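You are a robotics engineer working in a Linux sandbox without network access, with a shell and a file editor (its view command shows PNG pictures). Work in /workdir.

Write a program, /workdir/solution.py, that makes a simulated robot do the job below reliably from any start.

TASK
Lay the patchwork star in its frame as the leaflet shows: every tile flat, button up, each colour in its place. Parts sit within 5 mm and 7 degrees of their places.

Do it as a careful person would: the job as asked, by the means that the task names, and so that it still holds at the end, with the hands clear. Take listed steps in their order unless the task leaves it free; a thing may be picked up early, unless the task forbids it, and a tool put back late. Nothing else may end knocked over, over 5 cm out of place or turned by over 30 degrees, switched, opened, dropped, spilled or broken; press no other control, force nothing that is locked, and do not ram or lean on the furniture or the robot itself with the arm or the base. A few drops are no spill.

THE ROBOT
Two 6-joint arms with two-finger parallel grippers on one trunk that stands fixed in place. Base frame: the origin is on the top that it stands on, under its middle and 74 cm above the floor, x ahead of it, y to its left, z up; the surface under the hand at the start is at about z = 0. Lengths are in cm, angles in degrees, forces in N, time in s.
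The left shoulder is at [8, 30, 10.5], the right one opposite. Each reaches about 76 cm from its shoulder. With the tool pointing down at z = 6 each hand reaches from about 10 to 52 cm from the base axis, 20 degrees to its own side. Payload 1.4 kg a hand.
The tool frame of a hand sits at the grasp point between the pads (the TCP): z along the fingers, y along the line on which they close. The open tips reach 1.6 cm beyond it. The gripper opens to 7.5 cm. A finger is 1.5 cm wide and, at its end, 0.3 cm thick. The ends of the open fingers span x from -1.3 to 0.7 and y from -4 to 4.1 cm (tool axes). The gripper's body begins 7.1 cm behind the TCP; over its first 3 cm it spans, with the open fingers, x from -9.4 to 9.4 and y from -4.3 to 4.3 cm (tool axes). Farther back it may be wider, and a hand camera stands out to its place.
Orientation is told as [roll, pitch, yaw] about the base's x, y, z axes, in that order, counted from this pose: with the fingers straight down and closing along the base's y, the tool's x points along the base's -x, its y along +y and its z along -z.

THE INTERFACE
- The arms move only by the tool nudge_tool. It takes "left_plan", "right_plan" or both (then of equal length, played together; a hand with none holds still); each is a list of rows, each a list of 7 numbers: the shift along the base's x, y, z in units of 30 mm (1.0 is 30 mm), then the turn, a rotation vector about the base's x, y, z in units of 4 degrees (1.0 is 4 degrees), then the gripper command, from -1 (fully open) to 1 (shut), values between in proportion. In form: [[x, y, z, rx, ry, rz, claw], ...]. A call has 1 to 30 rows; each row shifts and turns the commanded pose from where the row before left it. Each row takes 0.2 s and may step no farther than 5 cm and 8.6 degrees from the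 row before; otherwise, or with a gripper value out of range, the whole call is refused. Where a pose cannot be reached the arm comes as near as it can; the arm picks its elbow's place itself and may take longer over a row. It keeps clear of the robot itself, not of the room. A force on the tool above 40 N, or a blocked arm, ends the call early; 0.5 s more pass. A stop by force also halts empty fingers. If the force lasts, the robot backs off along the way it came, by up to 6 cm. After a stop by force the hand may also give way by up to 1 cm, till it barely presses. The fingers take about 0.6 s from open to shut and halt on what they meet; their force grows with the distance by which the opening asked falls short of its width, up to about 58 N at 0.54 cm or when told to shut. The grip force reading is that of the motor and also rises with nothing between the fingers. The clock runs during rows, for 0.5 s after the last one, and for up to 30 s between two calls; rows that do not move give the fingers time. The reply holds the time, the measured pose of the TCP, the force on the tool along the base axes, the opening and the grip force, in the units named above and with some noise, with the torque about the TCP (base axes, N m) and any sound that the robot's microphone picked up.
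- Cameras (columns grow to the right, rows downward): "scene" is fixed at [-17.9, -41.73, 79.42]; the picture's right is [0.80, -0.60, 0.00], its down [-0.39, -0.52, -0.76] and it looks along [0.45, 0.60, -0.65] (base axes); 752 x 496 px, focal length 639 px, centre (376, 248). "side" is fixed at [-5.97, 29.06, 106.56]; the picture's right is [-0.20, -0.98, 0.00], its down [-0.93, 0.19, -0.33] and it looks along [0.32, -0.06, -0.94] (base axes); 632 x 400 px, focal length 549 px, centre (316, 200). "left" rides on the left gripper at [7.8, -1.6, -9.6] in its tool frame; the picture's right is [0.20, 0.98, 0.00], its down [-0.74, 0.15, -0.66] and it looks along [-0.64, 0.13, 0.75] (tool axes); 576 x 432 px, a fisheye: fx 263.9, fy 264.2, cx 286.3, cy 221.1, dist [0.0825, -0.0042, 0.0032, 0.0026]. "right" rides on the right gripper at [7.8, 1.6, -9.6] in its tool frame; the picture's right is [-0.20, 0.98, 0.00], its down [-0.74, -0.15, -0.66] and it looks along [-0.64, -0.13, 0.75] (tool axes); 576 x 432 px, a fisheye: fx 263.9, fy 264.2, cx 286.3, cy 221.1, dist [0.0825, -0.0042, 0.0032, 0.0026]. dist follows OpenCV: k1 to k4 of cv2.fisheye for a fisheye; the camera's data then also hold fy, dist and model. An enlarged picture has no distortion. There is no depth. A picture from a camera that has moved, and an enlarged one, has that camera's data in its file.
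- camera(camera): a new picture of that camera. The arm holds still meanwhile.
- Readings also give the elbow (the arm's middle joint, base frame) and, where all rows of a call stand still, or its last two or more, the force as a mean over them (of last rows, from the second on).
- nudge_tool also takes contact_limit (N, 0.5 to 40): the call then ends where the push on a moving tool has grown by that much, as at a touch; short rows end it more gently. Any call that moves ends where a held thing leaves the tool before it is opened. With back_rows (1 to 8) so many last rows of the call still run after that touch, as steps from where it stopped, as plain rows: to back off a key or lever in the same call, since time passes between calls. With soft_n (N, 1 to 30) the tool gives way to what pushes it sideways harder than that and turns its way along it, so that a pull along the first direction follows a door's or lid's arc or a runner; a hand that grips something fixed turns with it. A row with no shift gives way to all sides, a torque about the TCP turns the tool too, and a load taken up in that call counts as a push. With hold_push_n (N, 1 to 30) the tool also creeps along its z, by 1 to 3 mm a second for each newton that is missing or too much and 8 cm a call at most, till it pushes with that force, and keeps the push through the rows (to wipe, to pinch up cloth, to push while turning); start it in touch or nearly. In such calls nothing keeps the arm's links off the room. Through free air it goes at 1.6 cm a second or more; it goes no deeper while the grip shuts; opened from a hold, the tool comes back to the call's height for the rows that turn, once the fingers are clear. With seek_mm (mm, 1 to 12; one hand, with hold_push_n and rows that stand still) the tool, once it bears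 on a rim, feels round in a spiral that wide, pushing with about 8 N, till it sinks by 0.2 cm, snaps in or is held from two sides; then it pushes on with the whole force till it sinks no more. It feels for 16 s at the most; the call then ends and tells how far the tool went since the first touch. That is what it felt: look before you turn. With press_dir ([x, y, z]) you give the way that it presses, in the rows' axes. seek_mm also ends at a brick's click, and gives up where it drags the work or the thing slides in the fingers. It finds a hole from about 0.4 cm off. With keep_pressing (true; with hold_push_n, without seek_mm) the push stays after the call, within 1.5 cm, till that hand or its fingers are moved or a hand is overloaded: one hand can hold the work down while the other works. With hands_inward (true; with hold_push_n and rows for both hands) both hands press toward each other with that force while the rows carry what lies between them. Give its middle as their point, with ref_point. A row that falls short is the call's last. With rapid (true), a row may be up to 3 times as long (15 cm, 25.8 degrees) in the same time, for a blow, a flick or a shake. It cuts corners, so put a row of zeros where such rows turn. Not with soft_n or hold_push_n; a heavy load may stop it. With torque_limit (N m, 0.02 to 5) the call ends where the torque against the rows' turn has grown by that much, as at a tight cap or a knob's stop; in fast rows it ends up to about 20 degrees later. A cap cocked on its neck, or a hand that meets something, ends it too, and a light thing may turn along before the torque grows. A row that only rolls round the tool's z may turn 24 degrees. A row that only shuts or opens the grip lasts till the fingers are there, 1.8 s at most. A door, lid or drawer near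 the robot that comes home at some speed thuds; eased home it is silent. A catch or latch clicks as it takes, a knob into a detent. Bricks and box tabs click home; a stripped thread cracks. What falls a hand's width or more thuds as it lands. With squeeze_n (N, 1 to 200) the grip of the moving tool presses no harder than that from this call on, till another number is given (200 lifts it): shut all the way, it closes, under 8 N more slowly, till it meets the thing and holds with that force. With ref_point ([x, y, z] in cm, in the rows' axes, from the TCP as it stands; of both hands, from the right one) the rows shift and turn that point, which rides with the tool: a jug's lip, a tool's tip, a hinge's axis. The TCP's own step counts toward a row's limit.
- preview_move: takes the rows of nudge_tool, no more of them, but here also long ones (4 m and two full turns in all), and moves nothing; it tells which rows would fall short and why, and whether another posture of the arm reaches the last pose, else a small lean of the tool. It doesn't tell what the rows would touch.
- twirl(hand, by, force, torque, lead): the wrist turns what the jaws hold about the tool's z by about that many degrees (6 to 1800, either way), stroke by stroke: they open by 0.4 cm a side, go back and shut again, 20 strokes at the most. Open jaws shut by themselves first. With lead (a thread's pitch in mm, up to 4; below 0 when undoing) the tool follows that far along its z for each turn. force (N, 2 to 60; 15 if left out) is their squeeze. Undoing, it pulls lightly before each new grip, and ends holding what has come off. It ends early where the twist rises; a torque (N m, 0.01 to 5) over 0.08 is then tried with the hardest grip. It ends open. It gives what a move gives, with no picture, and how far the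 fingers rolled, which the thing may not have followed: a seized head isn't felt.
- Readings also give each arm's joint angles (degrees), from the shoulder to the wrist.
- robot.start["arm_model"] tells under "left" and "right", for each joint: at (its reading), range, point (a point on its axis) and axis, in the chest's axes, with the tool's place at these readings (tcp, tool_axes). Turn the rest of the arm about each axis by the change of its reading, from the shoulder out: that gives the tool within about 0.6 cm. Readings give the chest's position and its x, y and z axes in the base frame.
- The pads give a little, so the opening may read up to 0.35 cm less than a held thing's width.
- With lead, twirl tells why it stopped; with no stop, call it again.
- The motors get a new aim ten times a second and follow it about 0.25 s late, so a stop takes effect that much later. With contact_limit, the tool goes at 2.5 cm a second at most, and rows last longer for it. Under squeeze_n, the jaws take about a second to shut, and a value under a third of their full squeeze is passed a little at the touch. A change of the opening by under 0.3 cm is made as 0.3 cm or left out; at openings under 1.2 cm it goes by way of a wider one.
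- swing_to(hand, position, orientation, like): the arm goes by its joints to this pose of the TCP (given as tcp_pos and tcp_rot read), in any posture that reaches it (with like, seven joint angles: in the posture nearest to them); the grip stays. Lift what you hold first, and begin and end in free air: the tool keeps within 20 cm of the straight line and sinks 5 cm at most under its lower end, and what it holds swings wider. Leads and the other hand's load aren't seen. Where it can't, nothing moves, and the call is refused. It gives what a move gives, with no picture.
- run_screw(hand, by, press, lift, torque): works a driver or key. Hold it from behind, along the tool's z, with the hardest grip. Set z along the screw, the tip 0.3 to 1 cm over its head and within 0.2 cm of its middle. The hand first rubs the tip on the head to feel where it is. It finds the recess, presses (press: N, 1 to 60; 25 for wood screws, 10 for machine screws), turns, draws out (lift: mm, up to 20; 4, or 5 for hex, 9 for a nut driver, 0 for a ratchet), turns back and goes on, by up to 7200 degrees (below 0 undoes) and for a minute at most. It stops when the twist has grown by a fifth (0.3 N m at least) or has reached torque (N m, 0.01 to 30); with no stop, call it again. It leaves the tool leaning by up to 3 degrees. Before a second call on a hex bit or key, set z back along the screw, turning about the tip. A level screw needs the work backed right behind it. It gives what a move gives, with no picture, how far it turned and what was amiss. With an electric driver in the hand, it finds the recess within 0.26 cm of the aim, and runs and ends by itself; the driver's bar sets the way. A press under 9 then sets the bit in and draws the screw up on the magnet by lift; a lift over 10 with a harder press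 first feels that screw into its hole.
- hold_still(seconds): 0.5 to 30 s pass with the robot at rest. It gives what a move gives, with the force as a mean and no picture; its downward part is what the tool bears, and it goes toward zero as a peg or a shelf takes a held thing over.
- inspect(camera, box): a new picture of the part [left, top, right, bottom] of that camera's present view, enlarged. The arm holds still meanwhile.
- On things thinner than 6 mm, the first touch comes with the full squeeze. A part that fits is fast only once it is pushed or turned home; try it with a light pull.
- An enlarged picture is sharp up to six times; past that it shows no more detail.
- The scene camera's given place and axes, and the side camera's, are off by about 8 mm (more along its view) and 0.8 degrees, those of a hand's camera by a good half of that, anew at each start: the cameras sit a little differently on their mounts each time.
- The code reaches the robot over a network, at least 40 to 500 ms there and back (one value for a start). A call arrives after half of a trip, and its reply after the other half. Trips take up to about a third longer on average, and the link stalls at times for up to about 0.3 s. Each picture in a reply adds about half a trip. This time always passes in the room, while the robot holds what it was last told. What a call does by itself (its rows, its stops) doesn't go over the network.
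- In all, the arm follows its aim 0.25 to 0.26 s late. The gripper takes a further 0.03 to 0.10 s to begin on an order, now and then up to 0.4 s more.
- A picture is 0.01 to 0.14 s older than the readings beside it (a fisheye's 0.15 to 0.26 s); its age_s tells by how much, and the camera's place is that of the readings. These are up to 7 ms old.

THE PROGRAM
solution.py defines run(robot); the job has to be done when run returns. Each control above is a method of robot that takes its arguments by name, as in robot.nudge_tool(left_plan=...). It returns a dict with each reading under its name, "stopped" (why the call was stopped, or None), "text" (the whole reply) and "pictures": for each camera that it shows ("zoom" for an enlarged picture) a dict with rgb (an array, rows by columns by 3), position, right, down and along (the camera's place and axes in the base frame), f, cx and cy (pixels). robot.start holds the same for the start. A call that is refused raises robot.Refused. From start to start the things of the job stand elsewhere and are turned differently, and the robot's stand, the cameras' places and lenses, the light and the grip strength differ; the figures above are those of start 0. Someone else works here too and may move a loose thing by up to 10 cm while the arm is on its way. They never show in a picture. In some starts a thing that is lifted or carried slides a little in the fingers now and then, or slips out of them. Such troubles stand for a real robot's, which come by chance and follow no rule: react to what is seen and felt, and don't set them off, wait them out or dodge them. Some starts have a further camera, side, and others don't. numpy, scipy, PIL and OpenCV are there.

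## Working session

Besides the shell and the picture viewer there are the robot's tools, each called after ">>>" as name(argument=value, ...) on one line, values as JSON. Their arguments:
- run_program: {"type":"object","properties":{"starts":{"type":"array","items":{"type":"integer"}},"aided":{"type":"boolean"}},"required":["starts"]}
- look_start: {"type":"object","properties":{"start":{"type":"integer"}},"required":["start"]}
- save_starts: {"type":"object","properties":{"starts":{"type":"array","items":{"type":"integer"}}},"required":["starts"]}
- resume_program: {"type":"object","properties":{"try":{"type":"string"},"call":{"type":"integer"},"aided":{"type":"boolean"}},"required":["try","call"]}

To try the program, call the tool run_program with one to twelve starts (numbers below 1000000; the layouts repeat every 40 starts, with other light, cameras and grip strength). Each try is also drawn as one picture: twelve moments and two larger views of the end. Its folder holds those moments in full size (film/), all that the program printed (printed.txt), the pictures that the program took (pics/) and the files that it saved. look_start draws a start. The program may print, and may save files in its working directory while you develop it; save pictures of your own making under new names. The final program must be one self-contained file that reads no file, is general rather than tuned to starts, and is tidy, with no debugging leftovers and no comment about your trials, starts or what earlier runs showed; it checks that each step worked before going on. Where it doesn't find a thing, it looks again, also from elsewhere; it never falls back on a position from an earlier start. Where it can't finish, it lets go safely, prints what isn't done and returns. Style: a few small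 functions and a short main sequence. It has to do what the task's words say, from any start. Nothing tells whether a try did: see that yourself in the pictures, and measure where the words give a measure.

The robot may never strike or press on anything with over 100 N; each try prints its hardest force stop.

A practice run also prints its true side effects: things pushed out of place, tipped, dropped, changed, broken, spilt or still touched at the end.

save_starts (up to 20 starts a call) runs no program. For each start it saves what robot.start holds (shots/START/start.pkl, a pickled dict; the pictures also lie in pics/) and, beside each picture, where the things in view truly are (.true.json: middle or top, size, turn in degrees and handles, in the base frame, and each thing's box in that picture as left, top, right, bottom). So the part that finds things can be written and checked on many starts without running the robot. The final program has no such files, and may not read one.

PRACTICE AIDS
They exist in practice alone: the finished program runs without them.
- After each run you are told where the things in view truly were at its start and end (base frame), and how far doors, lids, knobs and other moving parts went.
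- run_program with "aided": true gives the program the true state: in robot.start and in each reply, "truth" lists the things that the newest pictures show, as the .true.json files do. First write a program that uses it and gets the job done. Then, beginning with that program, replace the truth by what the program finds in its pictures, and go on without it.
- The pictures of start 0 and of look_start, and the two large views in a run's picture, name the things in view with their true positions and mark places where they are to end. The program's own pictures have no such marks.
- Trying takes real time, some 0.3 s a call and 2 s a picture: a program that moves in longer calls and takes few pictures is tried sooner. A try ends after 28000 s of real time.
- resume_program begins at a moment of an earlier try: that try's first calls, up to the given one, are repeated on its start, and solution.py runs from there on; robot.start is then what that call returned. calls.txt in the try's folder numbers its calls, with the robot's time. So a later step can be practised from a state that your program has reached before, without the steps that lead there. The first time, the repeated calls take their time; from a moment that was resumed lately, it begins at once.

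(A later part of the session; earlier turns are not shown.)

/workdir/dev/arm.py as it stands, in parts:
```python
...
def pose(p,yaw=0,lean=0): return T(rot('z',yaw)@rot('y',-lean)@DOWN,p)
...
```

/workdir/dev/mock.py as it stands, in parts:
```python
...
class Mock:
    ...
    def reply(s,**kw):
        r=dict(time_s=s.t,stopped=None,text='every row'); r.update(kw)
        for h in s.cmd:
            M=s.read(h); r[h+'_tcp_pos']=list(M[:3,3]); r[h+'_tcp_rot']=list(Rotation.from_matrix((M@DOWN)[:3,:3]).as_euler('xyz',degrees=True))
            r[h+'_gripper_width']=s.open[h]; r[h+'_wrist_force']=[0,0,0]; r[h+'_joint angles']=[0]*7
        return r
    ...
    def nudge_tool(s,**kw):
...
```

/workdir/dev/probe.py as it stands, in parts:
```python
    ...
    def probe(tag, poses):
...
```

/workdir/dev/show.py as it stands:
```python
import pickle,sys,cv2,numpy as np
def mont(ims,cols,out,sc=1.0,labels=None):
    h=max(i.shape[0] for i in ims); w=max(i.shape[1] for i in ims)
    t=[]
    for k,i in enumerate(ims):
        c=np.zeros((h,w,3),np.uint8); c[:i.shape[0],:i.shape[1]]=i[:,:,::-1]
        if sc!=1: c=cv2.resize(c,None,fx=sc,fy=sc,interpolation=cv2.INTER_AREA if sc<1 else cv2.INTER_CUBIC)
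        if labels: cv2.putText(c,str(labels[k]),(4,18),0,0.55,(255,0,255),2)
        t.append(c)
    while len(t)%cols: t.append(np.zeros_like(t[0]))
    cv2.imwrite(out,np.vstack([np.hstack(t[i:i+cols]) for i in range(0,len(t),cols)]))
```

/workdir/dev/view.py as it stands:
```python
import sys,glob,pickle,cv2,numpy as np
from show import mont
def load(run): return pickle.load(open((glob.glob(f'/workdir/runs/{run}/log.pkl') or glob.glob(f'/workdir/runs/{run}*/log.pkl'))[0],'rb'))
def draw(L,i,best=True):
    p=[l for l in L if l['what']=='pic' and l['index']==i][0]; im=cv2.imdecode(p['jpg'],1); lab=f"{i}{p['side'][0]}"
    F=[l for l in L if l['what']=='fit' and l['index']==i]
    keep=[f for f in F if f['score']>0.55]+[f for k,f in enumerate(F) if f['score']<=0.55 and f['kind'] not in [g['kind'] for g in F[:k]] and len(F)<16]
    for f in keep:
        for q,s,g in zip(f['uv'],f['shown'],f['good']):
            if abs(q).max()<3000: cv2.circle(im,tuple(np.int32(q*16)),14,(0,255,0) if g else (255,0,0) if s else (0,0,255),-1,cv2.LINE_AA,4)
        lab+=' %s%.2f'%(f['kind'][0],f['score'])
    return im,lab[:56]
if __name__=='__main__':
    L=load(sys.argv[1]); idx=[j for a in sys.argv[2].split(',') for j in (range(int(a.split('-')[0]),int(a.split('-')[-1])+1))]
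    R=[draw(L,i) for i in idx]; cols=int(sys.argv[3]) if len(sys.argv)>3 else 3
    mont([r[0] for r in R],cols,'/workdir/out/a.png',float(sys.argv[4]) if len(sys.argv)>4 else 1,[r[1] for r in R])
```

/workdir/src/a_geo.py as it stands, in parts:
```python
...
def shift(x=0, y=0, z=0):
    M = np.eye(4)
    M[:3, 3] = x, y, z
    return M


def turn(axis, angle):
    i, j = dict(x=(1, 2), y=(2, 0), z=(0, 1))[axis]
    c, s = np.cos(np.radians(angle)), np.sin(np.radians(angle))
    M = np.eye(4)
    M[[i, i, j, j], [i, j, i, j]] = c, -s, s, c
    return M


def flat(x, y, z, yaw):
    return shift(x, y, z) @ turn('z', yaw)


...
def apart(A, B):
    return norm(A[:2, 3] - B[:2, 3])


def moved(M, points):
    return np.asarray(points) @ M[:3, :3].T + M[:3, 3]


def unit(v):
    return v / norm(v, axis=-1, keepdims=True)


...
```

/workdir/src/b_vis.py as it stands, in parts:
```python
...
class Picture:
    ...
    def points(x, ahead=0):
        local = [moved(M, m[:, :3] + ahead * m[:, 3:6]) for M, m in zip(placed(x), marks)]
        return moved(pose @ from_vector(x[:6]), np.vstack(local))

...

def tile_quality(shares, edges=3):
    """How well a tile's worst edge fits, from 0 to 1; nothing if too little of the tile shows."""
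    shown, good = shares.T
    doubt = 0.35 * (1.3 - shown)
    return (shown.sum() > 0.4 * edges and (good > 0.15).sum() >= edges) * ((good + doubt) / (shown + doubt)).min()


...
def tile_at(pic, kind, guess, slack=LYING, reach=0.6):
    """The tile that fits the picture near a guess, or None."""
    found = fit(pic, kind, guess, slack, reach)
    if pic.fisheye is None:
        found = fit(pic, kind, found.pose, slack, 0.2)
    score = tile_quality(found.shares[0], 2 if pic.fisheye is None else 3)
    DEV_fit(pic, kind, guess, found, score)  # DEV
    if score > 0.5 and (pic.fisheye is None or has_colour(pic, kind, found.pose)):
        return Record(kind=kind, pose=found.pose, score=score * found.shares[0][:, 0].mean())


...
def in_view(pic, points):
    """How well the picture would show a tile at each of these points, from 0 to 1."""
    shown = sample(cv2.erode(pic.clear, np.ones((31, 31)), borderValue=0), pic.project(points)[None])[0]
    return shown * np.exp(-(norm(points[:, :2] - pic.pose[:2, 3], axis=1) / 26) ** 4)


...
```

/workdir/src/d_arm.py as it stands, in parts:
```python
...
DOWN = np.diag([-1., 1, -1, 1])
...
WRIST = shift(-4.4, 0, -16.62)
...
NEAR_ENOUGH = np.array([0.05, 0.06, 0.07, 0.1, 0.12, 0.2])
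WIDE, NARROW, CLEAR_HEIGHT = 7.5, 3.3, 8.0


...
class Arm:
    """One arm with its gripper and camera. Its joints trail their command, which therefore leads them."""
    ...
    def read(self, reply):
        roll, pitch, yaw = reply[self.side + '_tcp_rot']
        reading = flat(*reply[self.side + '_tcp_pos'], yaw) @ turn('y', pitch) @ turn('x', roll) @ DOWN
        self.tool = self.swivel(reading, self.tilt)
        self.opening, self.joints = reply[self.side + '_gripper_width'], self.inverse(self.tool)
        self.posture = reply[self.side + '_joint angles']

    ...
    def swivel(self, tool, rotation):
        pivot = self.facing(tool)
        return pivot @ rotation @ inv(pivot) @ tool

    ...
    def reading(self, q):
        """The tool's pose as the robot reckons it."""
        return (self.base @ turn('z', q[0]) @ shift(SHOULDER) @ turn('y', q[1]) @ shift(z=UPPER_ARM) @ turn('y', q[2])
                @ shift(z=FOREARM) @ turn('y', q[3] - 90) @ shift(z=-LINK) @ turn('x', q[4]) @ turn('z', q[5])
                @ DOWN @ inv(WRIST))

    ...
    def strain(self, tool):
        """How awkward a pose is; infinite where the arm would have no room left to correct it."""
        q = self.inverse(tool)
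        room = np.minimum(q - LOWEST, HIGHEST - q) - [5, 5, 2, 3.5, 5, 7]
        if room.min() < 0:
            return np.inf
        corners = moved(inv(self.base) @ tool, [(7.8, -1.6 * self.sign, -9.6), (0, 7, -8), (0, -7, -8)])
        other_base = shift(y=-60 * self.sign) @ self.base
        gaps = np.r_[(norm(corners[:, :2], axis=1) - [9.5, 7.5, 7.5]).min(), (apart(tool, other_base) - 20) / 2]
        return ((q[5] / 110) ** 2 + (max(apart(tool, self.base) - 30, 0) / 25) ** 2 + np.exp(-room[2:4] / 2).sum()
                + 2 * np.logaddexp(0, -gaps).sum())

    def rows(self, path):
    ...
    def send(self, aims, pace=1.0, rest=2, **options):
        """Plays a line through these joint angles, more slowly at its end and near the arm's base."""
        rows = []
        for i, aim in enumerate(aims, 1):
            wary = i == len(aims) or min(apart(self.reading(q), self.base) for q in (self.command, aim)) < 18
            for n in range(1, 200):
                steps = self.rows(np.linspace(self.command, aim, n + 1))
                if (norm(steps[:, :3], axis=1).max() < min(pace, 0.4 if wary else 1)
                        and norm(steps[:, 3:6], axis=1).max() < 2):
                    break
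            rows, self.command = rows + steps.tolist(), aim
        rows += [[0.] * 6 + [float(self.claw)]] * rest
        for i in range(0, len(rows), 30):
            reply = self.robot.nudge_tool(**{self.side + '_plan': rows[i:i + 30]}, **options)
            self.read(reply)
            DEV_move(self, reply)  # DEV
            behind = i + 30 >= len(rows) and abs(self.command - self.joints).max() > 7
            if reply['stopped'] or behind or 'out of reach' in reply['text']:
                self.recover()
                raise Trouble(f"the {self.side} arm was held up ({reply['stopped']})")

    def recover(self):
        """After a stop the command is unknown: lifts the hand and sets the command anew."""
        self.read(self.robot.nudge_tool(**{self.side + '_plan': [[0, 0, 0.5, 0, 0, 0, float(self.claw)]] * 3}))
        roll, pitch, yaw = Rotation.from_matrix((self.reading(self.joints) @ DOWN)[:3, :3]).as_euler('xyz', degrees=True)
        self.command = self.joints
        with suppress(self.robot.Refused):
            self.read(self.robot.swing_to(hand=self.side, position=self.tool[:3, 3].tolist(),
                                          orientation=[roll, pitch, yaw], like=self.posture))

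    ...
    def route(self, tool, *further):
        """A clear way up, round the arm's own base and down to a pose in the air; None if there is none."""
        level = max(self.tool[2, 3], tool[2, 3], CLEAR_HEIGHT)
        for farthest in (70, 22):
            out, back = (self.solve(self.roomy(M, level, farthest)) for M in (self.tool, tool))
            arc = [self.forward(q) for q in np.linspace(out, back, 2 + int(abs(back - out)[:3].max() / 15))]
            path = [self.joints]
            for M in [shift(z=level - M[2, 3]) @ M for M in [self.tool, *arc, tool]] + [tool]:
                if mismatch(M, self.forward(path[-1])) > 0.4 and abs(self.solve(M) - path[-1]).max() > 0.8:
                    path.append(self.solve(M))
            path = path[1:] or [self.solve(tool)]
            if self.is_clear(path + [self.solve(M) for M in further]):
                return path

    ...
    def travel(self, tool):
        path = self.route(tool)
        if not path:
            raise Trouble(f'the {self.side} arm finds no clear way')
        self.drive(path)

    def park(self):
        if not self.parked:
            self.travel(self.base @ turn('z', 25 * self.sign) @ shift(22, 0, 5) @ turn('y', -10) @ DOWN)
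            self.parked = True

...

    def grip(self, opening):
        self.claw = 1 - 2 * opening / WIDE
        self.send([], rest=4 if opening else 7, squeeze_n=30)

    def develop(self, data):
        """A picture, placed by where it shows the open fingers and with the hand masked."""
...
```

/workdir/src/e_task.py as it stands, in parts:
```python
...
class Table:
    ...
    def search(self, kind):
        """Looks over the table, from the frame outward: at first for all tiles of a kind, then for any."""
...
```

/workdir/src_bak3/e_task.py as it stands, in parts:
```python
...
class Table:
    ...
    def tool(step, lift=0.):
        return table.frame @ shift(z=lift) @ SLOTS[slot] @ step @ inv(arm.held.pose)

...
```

```bash
cd /workdir; cat dev/pr2.py; cat dev/lib.py; cd dev; timeout 100 python pr2.py | cut -c1-200 | head -60
```

```text
from lib import *
import re
D=pickle.load(open('/workdir/runs/015_start7/probe.pkl','rb'))
R={}
for tag,poses,text in D:
    m=re.search(r'short: row ([\d, ]+)',text); rows=[int(x) for x in m.group(1).replace(',',' ').split()] if m else []
    n=len(poses); bad=[r-5 for r in rows if r>=5]
    c=np.zeros(2) if tag[0]=='mast' else np.array([6,30.])
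    r=[norm(M[:2,3]-c) for M in poses]
    k=n
    while k-1 in bad: k-=1
    R[tag]=('%5.1f'%r[k-1] if k>0 else '  XXX')+('*' if k==n else '!' if len(bad)>n-k else ' ')
for key in sorted(set(t[:4] for t in R)):
    print('%-34s'%str(key),' '.join(R.get(key+(roll,),'   -  ') for roll in range(-105,106,30)))
import collections
print(collections.Counter(re.search(r'\(row \d+: ([^;]*)',t).group(1) if 'short' in t else 'ok' for _,_,t in D))
import sys,glob,pickle,json,time
DEBUG={}
for f in sorted(glob.glob('/workdir/src/[a-y]_*.py')): exec(compile(open(f).read(),f,'exec'))
from show import mont
np.set_printoptions(suppress=True,linewidth=220,precision=2)
def overlay(pic,sc=1,im=None):
    d=DEBUG
    if im is None:
        im=np.uint8(np.clip(pic.rgb*(0.6+0.4*pic.clear[...,None]),0,255)); im=cv2.resize(im,None,fx=sc,fy=sc,interpolation=cv2.INTER_CUBIC)
    for p,q,s,g in zip(d['uv'],d['seen'].uv,d['seen'].shown,d['good']):
        if abs(p).max()>3000: continue
        cv2.circle(im,tuple(np.int32(((p+0.5)*sc-0.5)*16)),16,(0,255,0) if g else (255,0,0) if s else (0,0,255),-1,cv2.LINE_AA,4)
    return im
def truth(s):
    th={}
    for f in glob.glob(f'/workdir/shots/{s}/pics/*.true.json'):
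        for t in json.load(open(f))['things']: th[tuple(t['centre'])]=t
    return list(th.values())
DOWN4=np.diag([-1.,1,-1,1])
def toolof(d,side):
    r=d[side+'_tcp_rot']; return shift(*d[side+'_tcp_pos'])@turn('z',r[2])@turn('y',r[1])@turn('x',r[0])@DOWN4
def mountof(data,d,side):
    p=Picture(data); p.pose=inv(toolof(d,side))@p.pose; p.rgb=60*np.log(np.clip(p.rgb,20,140))
    r=fit(p,'finger',np.eye(4),[.5,.5,.5,.4,.4,.4],1.2,edges=finger_edges(d[side+'_gripper_width']))
    return inv(r.pose)@p.pose
def prep(data,d,side,mount):
    p=Picture(data); t=toolof(d,side); p.pose=t@mount; cover_hand(p,t,d[side+'_gripper_width']); return p
('base', 'real', 1, (-30, 0))        7.6    6.8    6.8   10.8    7.6    5.2    6.8    7.6 
('base', 'real', 1, (-15, 0))        9.2    9.2   10.0   14.0   10.8    7.6    9.2    9.2 
('base', 'real', 1, (0, 0))         11.6   10.0   13.2   16.4   14.0    9.2   10.8   11.6 
('mast', 'open', 1, (0, 0))         11.0!  12.5!  14.0    XXX   13.5   13.0   11.0!  11.0!
('mast', 'open', 1, (16, 0))         9.5!  10.0!  12.0!   XXX   11.5!  11.0!  10.0!   XXX 
('mast', 'real', 1, (0, -20))        9.0    9.5   12.5   12.5   13.0   11.0    8.5    8.5 
('mast', 'real', 1, (0, 0))         10.0   12.5   14.0    XXX   13.5   11.5    9.0    9.0 
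('mast', 'real', 1, (0, 20))         9.0    XXX    XXX   13.5!   XXX   14.0   12.0    9.5 
('mast', 'real', 1, (8, 0))          8.0   10.0   12.0    XXX   12.5   10.0    8.5    8.0 
('mast', 'real', 1, (16, -20))       7.5!   8.0!  10.5    XXX    XXX    9.0    7.5!   7.5!
('mast', 'real', 1, (16, 0))         7.5!   8.0!   9.5!   XXX   11.5!   9.5    8.0!   7.5!
('mast', 'real', 1, (16, 20))        7.5!   7.5    9.5!   XXX   10.5   10.5    8.0!   7.5!
('mast', 'real', 1, (24, 0))         7.5!   7.5!   9.0!   XXX    XXX    8.5!   7.5!   7.5!
('mast', 'real', 6, (0, -20))        7.5    7.5   11.5   10.5   11.0    8.0    7.5    7.5 
('mast', 'real', 6, (0, 0))          9.5   12.0   13.5   14.5   12.0    9.0    7.5    7.5 
('mast', 'real', 6, (0, 20))         7.5    XXX    XXX   13.5    XXX   13.5   11.5    9.0 
('mast', 'real', 6, (8, 0))          7.5    9.5   11.5   12.0!  11.0    8.0    7.5    7.5 
('mast', 'real', 6, (16, -20))       7.5    7.5    9.0    8.5!   7.0!   6.5    7.5    7.5 
('mast', 'real', 6, (16, 0))         7.5    7.5    9.0    9.5!  10.0    7.5    7.5    7.5 
('mast', 'real', 6, (16, 20))        7.5    7.5    7.0!  10.0!  10.5    9.0    7.5    7.5 
('mast', 'real', 6, (24, 0))         6.0    6.0    7.5    7.5!   8.5!   6.5    6.0    6.0 
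('mast', 'rows', 1, (0, 0))         11.0!  12.5!  14.0    XXX   13.5   13.0   11.0!  11.0!
('mast', 'rows', 1, (16, 0))         9.5!  10.0!  12.0!   XXX   11.5!  11.0!  10.0!   XXX 
Counter({"the arm would meet the robot's body": 184})
```

```bash
cd /workdir/dev; cat pk.py rep.py det2.py; grep -h TROUBLE ../runs/013_start*/log.txt | sed 's/.*TROUBLE//' | sort | uniq -c | sort -rn; grep -E "TROUBLE|STRUCK" ../runs/013_start{11,6,29,35,9,2}/log.txt | cut -c1-150
```

```text
import sys,view
from show import mont
R=[]
for a in sys.argv[1].split():
    s,idx=a.split(':'); L=view.load(s if '_' in s else sys.argv[4]+'_start'+s+'/')
    for i in [j for b in idx.split(',') for j in range(int(b.split('-')[0]),int(b.split('-')[-1])+1)]:
        im,lab=view.draw(L,i); R.append((im,s[-2:]+' '+lab))
mont([r[0] for r in R],int(sys.argv[2]),'/workdir/out/a.png',float(sys.argv[3]),[r[1] for r in R])
from lib import *
import view
def DEV_fit(*a): pass
import lib; lib.DEV_fit=DEV_fit
def picof(L,i):
    p=[l for l in L if l['what']=='pic' and l['index']==i][0]
    pic=Picture(dict(p['data'],rgb=cv2.imdecode(p['jpg'],1))); pic.pose=p['pose']; pic.rgb=np.float32(pic.rgb*p['balance']); cover_hand(pic,p['tool'],p['opening']); pic.tool=p['tool']; pic.index=i; pic.truth=p['truth']
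    return pic
def fits(L,i,kind=None): return [l for l in L if l['what']=='fit' and l['index']==i and kind in (None,l['kind'])]
from lib import *
D=[x for f in glob.glob('/tmp/d?.pkl') for x in pickle.load(open(f,'rb'))]
FR={}
for run in set(d[0] for d in D):
    s=int(run.split('start')[1])%40; FR[run]=[t for t in truth(s) if 'frame' in t['name']][0]['centre']
for nm in 'LA':
  for kind in NOMINAL:
    S=[d for d in D if d[2]==kind and d[3]==nm and d[4][0,3]<51.5]
    tr=[d[5] for d in S if d[6]<3.5]; fa=[d for d in S if d[6]>=3.5]
    print(nm,kind,len(tr),np.percentile(tr,[0,5,25,50]),'unmatched',len(fa))
    if kind!='yellow':
        for d in sorted(fa,key=lambda d:-d[5])[:9]: print('     ',d[0][4:],d[1],'%.2f'%d[5],to_vector(d[4]),'dy %.0f'%(d[4][1,3]-FR[d[0]][1]),'d %.0f'%d[6])
    else:
        for d in fa:
            if abs(d[4][1,3]-FR[d[0]][1])>38 or d[5]<.55: print('     ',d[0][4:],d[1],'%.2f'%d[5],to_vector(d[4]),'dy %.0f'%(d[4][1,3]-FR[d[0]][1]),'d %.0f'%d[6])
     21  the left arm was held up (None)
      6  the yellow tile needs another grip
      5  the yellow tile is no longer where it lay
      5  the right arm was held up (None)
      5  a yellow tile is out of reach
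      3  the left arm was held up (stopped in row 7 (left hand): the arm was blocked; the commanded pose is now the measured one)
      3  the left arm was held up (stopped in row 13 (left hand): the arm was blocked (forearm on something outside); the commanded pose is now the measured one)
      2  the white tile is no longer where it lay
      2  the left arm was held up (stopped in row 10 (left hand): the arm was blocked; the commanded pose is now the measured one)
      1  the red tile is not under the fingers
      1  the pink tile is not to be seen in the hand
      1  the pink tile is no longer where it lay
      1  the pink tile does not go into its place
      1  the left arm was held up (stopped in row 6 (left hand): the arm was blocked; the commanded pose is now the measured one)
      1  the left arm was held up (stopped in row 6 (left hand): the arm was blocked (forearm on something outside); the commanded pose is now the measured one)
      1  the left arm was held up (stopped in row 6 (left hand): the arm was blocked (arm near the robot's body); the commanded pose is now the measured one)
      1  the left arm was held up (stopped in row 5 (left hand): the arm was blocked; the commanded pose is now the measured one)
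      1  the left arm was held up (stopped in row 5 (left hand): the arm was blocked (forearm on something outside); the commanded pose is now the measured one)
      1  the left arm was held up (stopped in row 30 (left hand): the arm was blocked; the commanded pose is now the measured one)
      1  the left arm was held up (stopped in row 16 (left hand): the arm was blocked; the commanded pose is now the measured one)
      1  the left arm was held up (stopped in row 15 (left hand): the arm was blocked; the commanded pose is now the measured one)
      1  the left arm was held up (stopped in row 14 (left hand): the force on the tool passed its limit at 40 N (the readings are from after the stop); the commanded pose is now the measured one)
      1  the fingers do not get to the yellow tile
      1  the fingers do not get to the blue tile
      1  the blue tile is no longer where it lay
      1  a white tile is out of reach
../runs/013_start11/log.txt:[92 p11 t141] TROUBLE the yellow tile is no longer where it lay
../runs/013_start11/log.txt:[99 p13 t154] TROUBLE the yellow tile is no longer where it lay
../runs/013_start11/log.txt:[106 p15 t168] TROUBLE the yellow tile is no longer where it lay
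../runs/013_start11/log.txt:[113 p17 t180] TROUBLE the yellow tile is no longer where it lay
../runs/013_start11/log.txt:[445 p98 t703] TROUBLE the left arm was held up (None)
../runs/013_start35/log.txt:[340 p63 t407] TROUBLE the left arm was held up (None)
../runs/013_start35/log.txt:[445 p77 t532] TROUBLE the white tile is no longer where it lay
../runs/013_start35/log.txt:[492 p89 t612] TROUBLE the white tile is no longer where it lay
../runs/013_start35/log.txt:[518 p95 t670] TROUBLE a white tile is out of reach
../runs/013_start9/log.txt:[414 p116 t661] TROUBLE the right arm was held up (None)
../runs/013_start9/log.txt:[452 p127 t721] TROUBLE the blue tile is no longer where it lay
../runs/013_start2/log.txt:[483 p126 t751] TROUBLE the left arm was held up (None)
```

```bash
cd /workdir/dev; timeout 200 python pk.py "11:11,13,15,17,19,20 34:170,171 4:98,99" 4 0.7 013; sed -n 1,40p ../runs/013_start11/log.txt | cut -c1-170; grep -B6 -A3 "p98 t703" ../runs/013_start11/log.txt | cut -c1-220;  grep -B6 -A3 "p63 t407" ../runs/013_start35/log.txt | cut -c1-220
```

```text
[5 p2 t10] frame left [33.61 -2.06  0.08 -0.    0.   -4.95] 0.88 tilt [ 1.99 -0.73]
[5 p2 t10] laid
[8 p3 t16] frame left [33.4  -2.01  0.18 -0.   -0.   -5.14] 0.92 tilt [ 2.68 -0.62]
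[13 p4 t32] frame right [ 33.06  -2.     0.     0.     0.   -10.05] 0.90 tilt [-3.26  0.41]
[16 p5 t39] search [ 28. -28.] [3, 1, 4, 3, 1]
[21 p6 t52] search [16. 12.] [3, 2, 4, 3, 1]
[26 p7 t66] search [  8. -12.] [4, 2, 4, 3, 1]
[63 p8 t84] plan right 2.07 tried 5 lean -15 [ 10.14 -18.27   0.23 136.21] [-13.79   8.76 -19.24]
[67 p9 t96] hover [ 10.97 -18.01   0.14  -1.04   2.29 135.36] 0.84 off 0.87 False
[71 p10 t101] pregrasp [ 10.83 -17.97   0.08  -1.12   2.38 135.11] 0.58 bias -0.01
[89 p10 t137] plan right 0.07 tried 1 lean 0 [  9.62 -48.9    0.16  29.94] [-23.34   3.2  -19.15]
[92 p11 t141] TROUBLE the yellow tile is no longer where it lay
[96 p12 t145] plan right 0.10 tried 1 lean 0 [  9.64 -48.99   0.45  31.83] [-24.39   4.96 -16.27]
[99 p13 t154] TROUBLE the yellow tile is no longer where it lay
[103 p14 t158] plan right 0.10 tried 1 lean 0 [  9.37 -48.89   0.52  31.82] [-23.36   4.57 -15.87]
[106 p15 t168] TROUBLE the yellow tile is no longer where it lay
[110 p16 t171] plan right 0.10 tried 1 lean 0 [  9.35 -48.95   0.51  31.79] [-23.51   4.67 -15.77]
[113 p17 t180] TROUBLE the yellow tile is no longer where it lay
[117 p18 t184] plan right 0.19 tried 1 lean 0 [  9.36 -48.95   0.56 121.74] [-23.85   4.99 -28.09]
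[120 p19 t194] hover [  9.47 -49.48   0.57  -1.14   1.   121.25] 0.89 off 0.54 False
[123 p20 t197] pregrasp [  9.49 -49.43   0.43   0.24   1.69 121.2 ] 0.71 bias -0.01
[131 p21 t216] held [   0.08    0.01   -2.85   -0.96    0.22 -138.34] 0.64
[132 p22 t216] still 0.81
[132 p22 t216] frame right [ 33.64  -1.65  -0.09  -0.     0.   -10.32] 0.95 tilt [-3.26  0.36]
[135 p23 t220] still 0.81
[135 p23 t220] frame right [ 33.63  -1.61  -0.12   0.    -0.   -10.43] 0.82 tilt [-2.88  0.49]
[143 p24 t234] held [   0.19    0.     -2.97   -0.96   -0.88 -138.33] 0.68
[144 p25 t234] still 0.60
[145 p26 t234] held [   0.19   -0.     -2.99   -0.82   -0.92 -138.31] 0.76
[145 p26 t234] frame right [ 33.86  -1.78  -0.09   0.    -0.   -10.5 ] 0.82 tilt [-3.04  0.62]
[145 p26 t234] seat ('yellow', 3) [-0.1   0.12 -0.19  1.25 -0.31  0.15] -0.01 True
[149 p27 t240] frame right [ 33.71  -1.73   0.08  -0.     0.   -10.72] 0.91 tilt [-3.05  0.46]
[149 p27 t240] laid y3:-0.02
[150 p27 t240] plan right 0.18 tried 1 lean 0 [ 45.41 -37.78   0.58  83.38] [-8.86  2.99 -8.41]
[153 p28 t246] hover [ 46.75 -36.78   0.46  -0.49   0.72  83.81] 1.00 off 1.67 False
[157 p29 t251] pregrasp [ 46.57 -36.73   0.29  -0.51   0.81  83.8 ] 0.84 bias -0.02
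[164 p30 t266] held [  0.1    0.06  -2.53  -0.01   1.41 105.12] 0.68
[165 p31 t266] still 0.76
[165 p31 t266] frame right [ 33.09  -2.38   0.04   0.    -0.   -10.4 ] 0.88 tilt [-3.24  0.71]
[168 p32 t271] still 0.70
[392 p93 t626] search [44. -4.] [0, 0, 4, 4, 1]
[395 p94 t633] search [ 12. -24.] [0, 0, 4, 4, 1]
[400 p95 t646] search [12. 20.] [0, 1, 4, 4, 1]
[422 p96 t654] plan left 4.21 tried 9 lean -30 [ 16.    29.58   0.29 103.9 ] [-6.96 -8.06 10.25]
[426 p97 t670] hover [ 16.63  29.53   0.2    1.77   0.33 104.32] 1.00 off 0.63 False
[430 p98 t674] pregrasp [ 16.72  29.5    0.17   2.     0.08 104.58] 0.77 bias -0.00
[443 p98 t703] EXTRA None ["left hand out of reach, approached as far as the arm can:row 2 (row 2: the arm would meet the robot's body; short by 0.7 cm and 0.0 degrees)"]
[445 p98 t703] TROUBLE the left arm was held up (None)
[465 p99 t749] frame right [ 32.95  -1.97  -0.02  -0.     0.   -10.15] 0.94 tilt [-3.45  0.39]
[465 p99 t749] laid y3:-0.04 y2:-0.05 y1:-0.06 y0:0.08 w1:-0.03 w0:0.03 w3:0.07
[512 p101 t780] plan left 2.63 tried 2 lean -15 [ 16.6   29.44   0.19 104.53] [-12.39  -6.97  25.6 ]
[229 p59 t367] seat ('white', 1) [ 0.08 -0.02 -0.01  0.8  -0.7   0.07] 0.02 True
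[233 p60 t373] frame left [31.05 -0.66  0.59 -0.    0.   -0.21] 0.86 tilt [ 1.7  -4.41]
[233 p60 t373] laid y3:0.10 y2:-0.02 y1:0.01 y0:0.04 w1:-0.06
[327 p61 t381] plan left 2.90 tried 37 lean -15 [   5.33   15.53    0.36 -135.93] [-10.24  -1.5   -0.36]
[330 p62 t398] hover [   6.01   15.01    1.     -1.32    0.88 -135.6 ] 0.78 off 0.85 False
[335 p63 t403] pregrasp [   5.75   14.76    1.     -1.43    0.82 -135.07] 0.57 bias -0.00
[338 p63 t407] EXTRA None ["left hand out of reach, approached as far as the arm can:row 2 (row 2: the arm would meet the robot's body; short by 0.5 cm and 1.0 degrees)"]
[340 p63 t407] TROUBLE the left arm was held up (None)
[381 p65 t424] plan left 1.47 tried 7 lean 0 [   6.38   14.98    0.45 -135.7 ] [-18.19  -1.46  20.63]
[384 p66 t432] hover [   5.87   15.04    0.32   -0.85    0.3  -135.71] 0.57 off 0.51 False
[388 p67 t436] pregrasp [   5.86   15.18    0.43   -0.47   -0.23 -135.89] 0.69 bias 0.04
```

View /workdir/out/a.png

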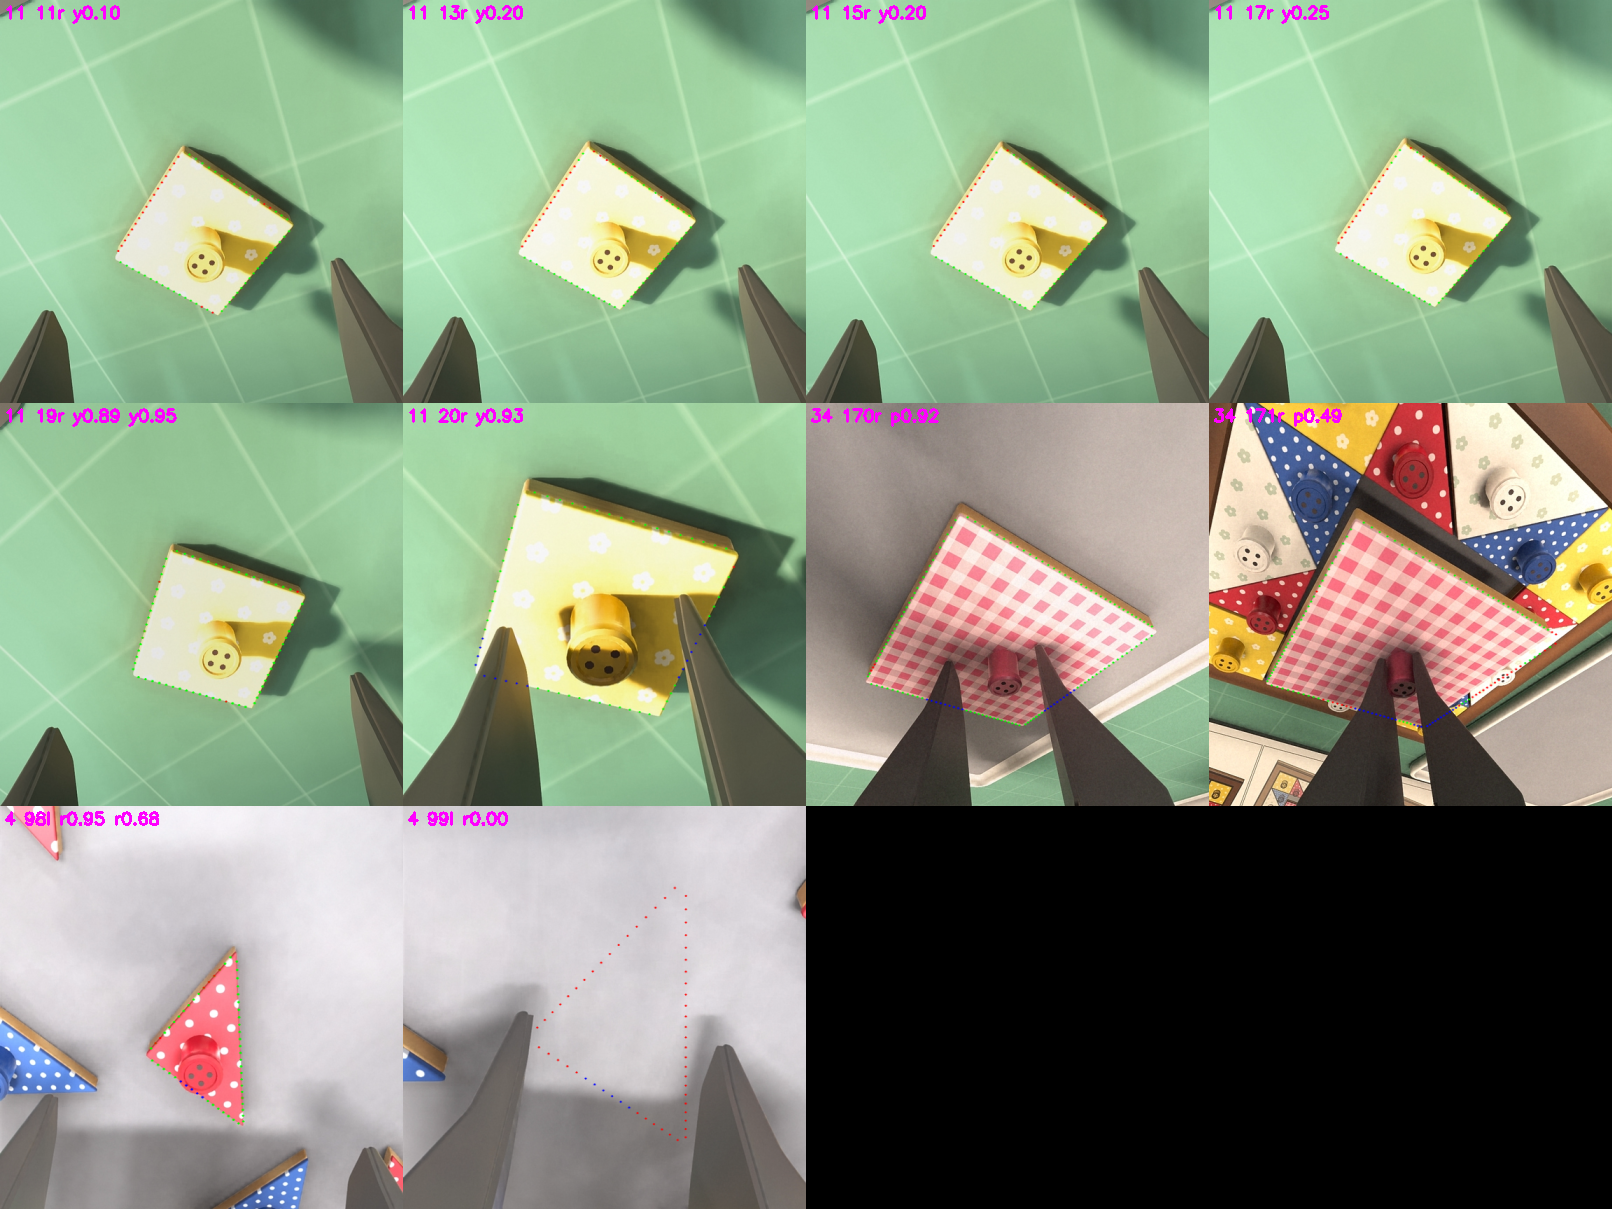

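```bash
cd /workdir/dev; cat > sh1.py <<'E'
from lib import *
a=Arm.__new__(Arm); a.tilt=np.eye(4)
for f in sorted(glob.glob('/workdir/runs/01[23]_start*/log.pkl')):
    L=[l for l in pickle.load(open(f,'rb')) if l['what']=='move']; n=0
    for i,l in enumerate(L):
        if 'out of reach' in l['text'] and n<4:
            n+=1; a.base=shift(6,30 if l['side']=='left' else -30,10.5)
            t=l['text']; k=t.find('out of reach')
            print(f.split('/')[-2],l['call'],t[k+45:k+150].split('\n')[0],'| cmd-q',l['cmd']-l['q'],'dpos',a.reading(l['cmd'])[:3,3]-a.reading(l['q'])[:3,3],'at',l['tool'][:3,3])
E
timeout 280 python sh1.py | cut -c1-290
```

```text
012_start22 472 n: row 3 (row 3: the arm would meet the robot's body; short by 0.5 cm and 0.0 degrees) | cmd-q [ 0.44  2.5  -0.59 -0.83  0.33  0.02] dpos [-0.39  0.29 -1.69] at [11.88 13.19  3.62]
013_start11 443 n: row 2 (row 2: the arm would meet the robot's body; short by 0.7 cm and 0.0 degrees) | cmd-q [ 0.15  1.97  1.24 -1.87  0.02 -0.  ] dpos [ 0.07  0.33 -1.53] at [15.25  1.51  2.98]
013_start2 481 n: row 2 (row 2: the arm would meet the robot's body; short by 0.5 cm and 0.0 degrees) | cmd-q [106.35  35.53 -41.08   4.84   0.75   0.96] dpos [36.39 24.82 -0.29] at [ 3.68 11.31 15.48]
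013_start22 30 n: row 2 (row 2: the arm would meet the robot's body; short by 0.5 cm and 0.0 degrees) | cmd-q [-77.83  40.22 -49.72   3.38  -0.49  -0.95] dpos [38.42 -5.37 -0.39] at [  3.32 -11.78  15.02]
013_start22 34 n: row 3 (row 3: the arm would meet the robot's body; short by 1.2 cm and 1.0 degrees) | cmd-q [ 0.56  1.89  3.42 -3.51 -1.25 -0.96] dpos [ 0.05  0.35 -2.08] at [  3.24 -10.96  16.41]
013_start22 38 n: row 3 (row 3: the arm would meet the robot's body; short by 1.0 cm and 1.0 degrees) | cmd-q [ 0.52  1.14  3.65 -3.79 -1.14 -0.69] dpos [ 0.06  0.31 -1.96] at [  3.24 -11.05  16.29]
013_start22 222 n: row 18 (row 18: joint 4 at its end (1 is at the shoulder); short by 1.1 cm and 2.0 degrees) | cmd-q [-2.82  2.6  -3.24  1.15  0.52 -2.06] dpos [-1.06 -1.29 -0.29] at [ 21.17 -62.77  15.24]
013_start35 338 n: row 2 (row 2: the arm would meet the robot's body; short by 0.5 cm and 1.0 degrees) | cmd-q [-0.21 -1.51 -1.45 -3.87  1.    2.06] dpos [ 0.12 -2.43 -0.17] at [ 5.83 15.63  4.14]
013_start40 33 n: row 5 (row 5: the arm would meet the robot's body; short by 1.3 cm and 4.0 degrees) | cmd-q [ 78.38  42.4  -50.99   6.48   0.7   -1.49] dpos [38.57  6.13 -0.41] at [ 3.2  11.11 15.09]
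013_start40 37 n: row 4 (row 4: the arm would meet the robot's body; short by 1.0 cm and 1.0 degrees) | cmd-q [-0.71  1.16  4.95 -4.46  1.42 -0.95] dpos [ 0.21 -0.2  -2.48] at [ 3.04 10.35 16.83]
013_start40 44 n: row 1 (row 1: the arm would meet the robot's body; short by 0.7 cm and 1.0 degrees) | cmd-q [ 59.5   54.44 -46.4   -6.15   0.74  -3.59] dpos [ 36.36  -6.55 -11.73] at [ 3.   10.04 18.23]
013_start40 51 n: row 1 (row 1: the arm would meet the robot's body; short by 0.9 cm and 1.0 degrees) | cmd-q [ 59.54  54.37 -45.68  -6.31   0.73  -3.63] dpos [ 36.4   -6.38 -11.99] at [ 2.96  9.87 18.49]
013_start7 1034 n: row 3 (row 3: the arm would meet the robot's body; short by 0.6 cm and 0.0 degrees) | cmd-q [ 0.11  1.59  4.06 -5.86 -0.93 -1.12] dpos [-0.15 -0.02 -2.16] at [0.92 9.44 5.29]
013_start7 1043 n: row 2 (row 2: the arm would meet the robot's body; short by 0.8 cm and 6.0 degrees) | cmd-q [ 61.25  76.36 -96.14  31.46  -2.33  91.36] dpos [ 40.31 -16.95  -2.09] at [0.96 9.48 8.97]
013_start7 2004 n: row 2 (row 2: the arm would meet the robot's body; short by 0.5 cm and 1.0 degrees) | cmd-q [-1.09  1.56 -0.03 -2.83  1.97 -2.16] dpos [ 0.09 -1.05 -0.37] at [1.04 9.66 3.88]
013_start7 2018 n: row 5 (row 5: joint 4 at its end (1 is at the shoulder); short by 0.8 cm and 0.0 degrees) | cmd-q [ 0.01  2.87  9.57 -7.55 -1.13 -2.  ] dpos [-0.19 -0.16 -4.86] at [ 3.37 11.87 18.99]
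013_start9 412 n: row 5 (row 5: the arm would meet the robot's body; short by 2.1 cm and 5.0 degrees) | cmd-q [-72.17  41.27 -50.28   5.1    0.25  -2.08] dpos [36.82 -2.61 -0.52] at [  3.62 -11.16  15.11]
```

```bash
cd /workdir/dev; cat > pr3.py <<'E'
from lib import *
import re
D=pickle.load(open('/workdir/runs/015_start7/probe.pkl','rb'))
P=[(7.8,-1.6,-9.6),(0,4.5,-8),(0,-4.5,-8),(-4.4,0,-16.6),(0,0,0)]
for tag,poses,text in D:
    if tag[1]!='real' or tag[3][1]!=0 or tag[2]!=1: continue
    m=re.search(r'short: row ([\d, ]+)',text); rows=[int(x) for x in m.group(1).replace(',',' ').split()] if m else []
    n=len(poses); bad=[r-5 for r in rows if r>=5]
    c=np.zeros(2) if tag[0]=='mast' else np.array([6,30.])
    k=n
    while k-1 in bad: k-=1
    if 0<k<n: print(tag[0],tag[3][0],tag[4],norm(moved(poses[k-1],P)[:,:2]-c,axis=1))
E
timeout 100 python pr3.py
```

```text
mast 0 -105 [12.68  5.69 14.43 11.76 10.  ]
mast 0 -75 [17.82  8.33 16.84 11.91 12.5 ]
mast 0 -45 [21.26 11.49 17.33 11.12 14.  ]
mast 0 15 [20.8  15.49 12.84  9.41 13.5 ]
mast 0 45 [17.   15.13  8.71  9.14 11.5 ]
mast 0 75 [12.12 13.43  4.71  9.11  9.  ]
mast 0 105 [ 8.66 13.36  4.89 11.14  9.  ]
mast 8 -105 [12.12  4.88 13.49 12.09  8.  ]
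mast 8 -75 [16.67  6.99 15.43 11.81 10.  ]
mast 8 -45 [20.51 10.64 16.46 11.5  12.  ]
mast 8 15 [21.08 15.57 12.99 10.73 12.5 ]
mast 8 45 [16.85 14.71  8.41  9.88 10.  ]
mast 8 75 [12.8  13.99  5.36 10.71  8.5 ]
mast 8 105 [ 8.94 13.44  5.03 12.31  8.  ]
mast 16 -105 [12.72  5.59 13.95 13.75  7.5 ]
mast 16 -75 [15.91  6.2  14.4  12.13  8.  ]
mast 16 -45 [19.14  9.35 15.01 11.4   9.5 ]
mast 16 15 [21.19 15.6  13.14 12.09 11.5 ]
mast 16 45 [17.5  15.19  9.07 11.62  9.5 ]
mast 16 75 [13.46 14.45  6.08 12.35  8.  ]
mast 16 105 [ 9.58 13.91  5.71 13.93  7.5 ]
mast 24 -105 [13.72  6.83 14.79 15.79  7.5 ]
mast 24 -75 [16.42  6.93 14.74 13.79  7.5 ]
mast 24 -45 [19.56  9.99 15.41 13.19  9.  ]
mast 24 45 [17.57 15.07  9.28 12.88  8.5 ]
mast 24 75 [14.09 14.79  6.83 13.97  7.5 ]
mast 24 105 [10.63 14.74  6.93 15.95  7.5 ]
base 0 -105 [14.45 15.99  7.35 11.29 11.6 ]
base 0 -75 [ 9.6  14.39  5.77 11.92 10.  ]
base 0 -45 [ 7.88 16.69 10.51 16.61 13.2 ]
base 0 -15 [ 8.46 18.09 15.84 20.68 16.4 ]
base 0 15 [ 7.75 13.55 15.78 18.29 14.  ]
base 0 45 [ 8.21  6.81 12.78 12.7   9.2 ]
base 0 75 [13.03  6.56 15.19 12.67 10.8 ]
base 0 105 [16.75  7.35 15.99 11.29 11.6 ]
base -15 -105 [14.51 15.51  7.17 13.1   9.2 ]
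base -15 -75 [10.89 15.51  7.17 15.2   9.2 ]
base -15 -45 [ 7.48 15.47  9.54 17.58 10.  ]
base -15 -15 [ 8.82 17.74 15.56 22.43 14.  ]
base -15 15 [ 7.33 12.52 14.65 19.24 10.8 ]
base -15 45 [ 8.85  7.32 13.14 15.22  7.6 ]
base -15 75 [13.76  7.17 15.51 15.2   9.2 ]
base -15 105 [16.72  7.17 15.51 13.1   9.2 ]
base -30 -105 [15.08 15.41  7.92 15.51  7.6 ]
base -30 -75 [11.1  14.61  7.13 16.64  6.8 ]
base -30 -45 [ 7.31 13.92  8.65 18.06  6.8 ]
base -30 -15 [ 8.73 16.4  14.46 22.81 10.8 ]
base -30 15 [ 7.18 11.45 13.34 19.61  7.6 ]
base -30 45 [ 9.09  7.19 12.37 16.49  5.2 ]
base -30 75 [13.73  7.13 14.61 16.64  6.8 ]
base -30 105 [17.05  7.92 15.41 15.51  7.6 ]
```

```bash
cd /workdir; cp -r src src_bak4; python - <<'E'
import re
def sub(f,a,b,n=1):
    s=open(f).read(); assert s.count(a)>=1,(f,a); assert n!=1 or s.count(a)==1,(f,a); open(f,'w').write(s.replace(a,b))
V,A,T='src/b_vis.py','src/d_arm.py','src/e_task.py'
sub(V,'''def tile_quality(shares, edges=3):
    """How well a tile's worst edge fits, from 0 to 1; nothing if too little of the tile shows."""
    shown, good = shares.T
    doubt = 0.35 * (1.3 - shown)
    return (shown.sum() > 0.4 * edges and (good > 0.15).sum() >= edges) * ((good + doubt) / (shown + doubt)).min()
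''','''def tile_quality(shares, spare=0):
    """How well a tile's worst edge fits, from 0 to 1. With one to spare, an edge may be lost in the light."""
    shown, good = shares.T
    doubt, needed = 0.35 * (1.3 - shown), 3 - spare
    fits = np.sort((good + doubt) / (shown + doubt))
    enough = shown.sum() > 0.4 * needed and (good > 0.15).sum() >= needed
    return enough * max(fits[0], spare * fits[1] * (0.6 if len(fits) == 3 else 0.8))
''')
sub(V,"tile_quality(found.shares[0], 2 if pic.fisheye is None else 3)","tile_quality(found.shares[0], spare=int(pic.fisheye is None))")
sub(V,"return shown * np.exp(-(norm(points[:, :2] - pic.pose[:2, 3], axis=1) / 26) ** 4)","return shown * np.exp(-(norm(points - pic.pose[:3, 3], axis=1) / 36) ** 9)")
sub(A,'''        corners = moved(inv(self.base) @ tool, [(7.8, -1.6 * self.sign, -9.6), (0, 7, -8), (0, -7, -8)])
        other_base = shift(y=-60 * self.sign) @ self.base
        gaps = np.r_[(norm(corners[:, :2], axis=1) - [9.5, 7.5, 7.5]).min(), (apart(tool, other_base) - 20) / 2]
        return ((q[5] / 110) ** 2 + (max(apart(tool, self.base) - 30, 0) / 25) ** 2 + np.exp(-room[2:4] / 2).sum()
                + 2 * np.logaddexp(0, -gaps).sum())
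''','''        hand = moved(self.swivel(tool, self.tilt.T), [(7.8, -1.6 * self.sign, -9.6), (0, 4.5, -8), (0, -4.5, -8), WRIST[:3, 3]])
        gaps = (norm(hand[:, :2] - POSTS[:, None] * [1, self.sign], axis=2) - BERTHS).min(1)
        return ((q[5] / 110) ** 2 + (max(75 - q[2], 0) / 35) ** 3 + np.exp(-room[3] / 2) + np.exp(1 - gaps / 1.5).sum())
''')
sub(A,"WIDE, NARROW, CLEAR_HEIGHT = 7.5, 3.3, 8.0\n",'''WIDE, NARROW, CLEAR_HEIGHT, LOOKOUT = 7.5, 3.3, 8.0, 15.0

# The arm's own base, the mast and the other arm's base; how far the camera, the gripper's flanks and the wrist keep off.
POSTS = np.array([[6, 30], [0, 0], [6, -30]])
BERTHS = np.array([[8.5, 7.3, 7.3, 0], [9, 6, 6, 12], [14, 14, 14, 14]])
''')
sub(A,'''                self.recover()
''','''                self.recover('body' in reply['text'])
''')
sub(A,'''    def recover(self):
        """After a stop the command is unknown: lifts the hand and sets the command anew."""
        self.read(self.robot.nudge_tool(**{self.side + '_plan': [[0, 0, 0.5, 0, 0, 0, float(self.claw)]] * 3}))
''','''    def recover(self, cramped):
        """After a stop the command is unknown: draws the hand clear and sets the command anew."""
        away = 0.8 * cramped * unit(min(self.tool[:2, 3] - POSTS, key=norm))
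        rows = [[*(away * first), 0.5 * (self.tool[2, 3] < LOOKOUT + 2), 0, 0, 0, self.claw] for first in (1, 0.5, 0)]
        self.read(self.robot.nudge_tool(**{self.side + '_plan': np.array(rows).tolist()}))
''')
sub(A,'''        level = max(self.tool[2, 3], tool[2, 3], CLEAR_HEIGHT)
        for farthest in (70, 22):
''','''        for farthest, lowest in ((70, CLEAR_HEIGHT), (22, LOOKOUT)):
            level = max(self.tool[2, 3], tool[2, 3], lowest)
''')
sub(A,'''            self.travel(self.base @ turn('z', 25 * self.sign) @ shift(22, 0, 5) @ turn('y', -10) @ DOWN)
''','''            self.travel(self.aloft(12 * self.sign, 22, lean=10))
''')
sub(A,'''    def park(self):
''','''    def aloft(self, heading, reach, roll=0, lean=0):
        """A pose high above all that stands on the table."""
        return flat(*self.base[:2, 3], LOOKOUT, heading) @ shift(reach) @ turn('y', -lean) @ turn('z', roll) @ DOWN

    def park(self):
''')
sub(A,'''    def grip(self, opening):
        self.claw = 1 - 2 * opening / WIDE
        self.send([], rest=4 if opening else 7, squeeze_n=30)
''','''    def grip(self, opening):
        self.claw = 1 - 2 * opening / WIDE
        if abs(self.opening - opening) > 0.6:
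            self.send([], rest=4 if opening else 7, squeeze_n=30)
''')
E
grep -n "grip(" src/*.py
```

```text
src/d_arm.py:204:    def grip(self, opening):
src/e_task.py:304:    arm.grip(0)
src/e_task.py:346:    arm.grip(2.8)
```

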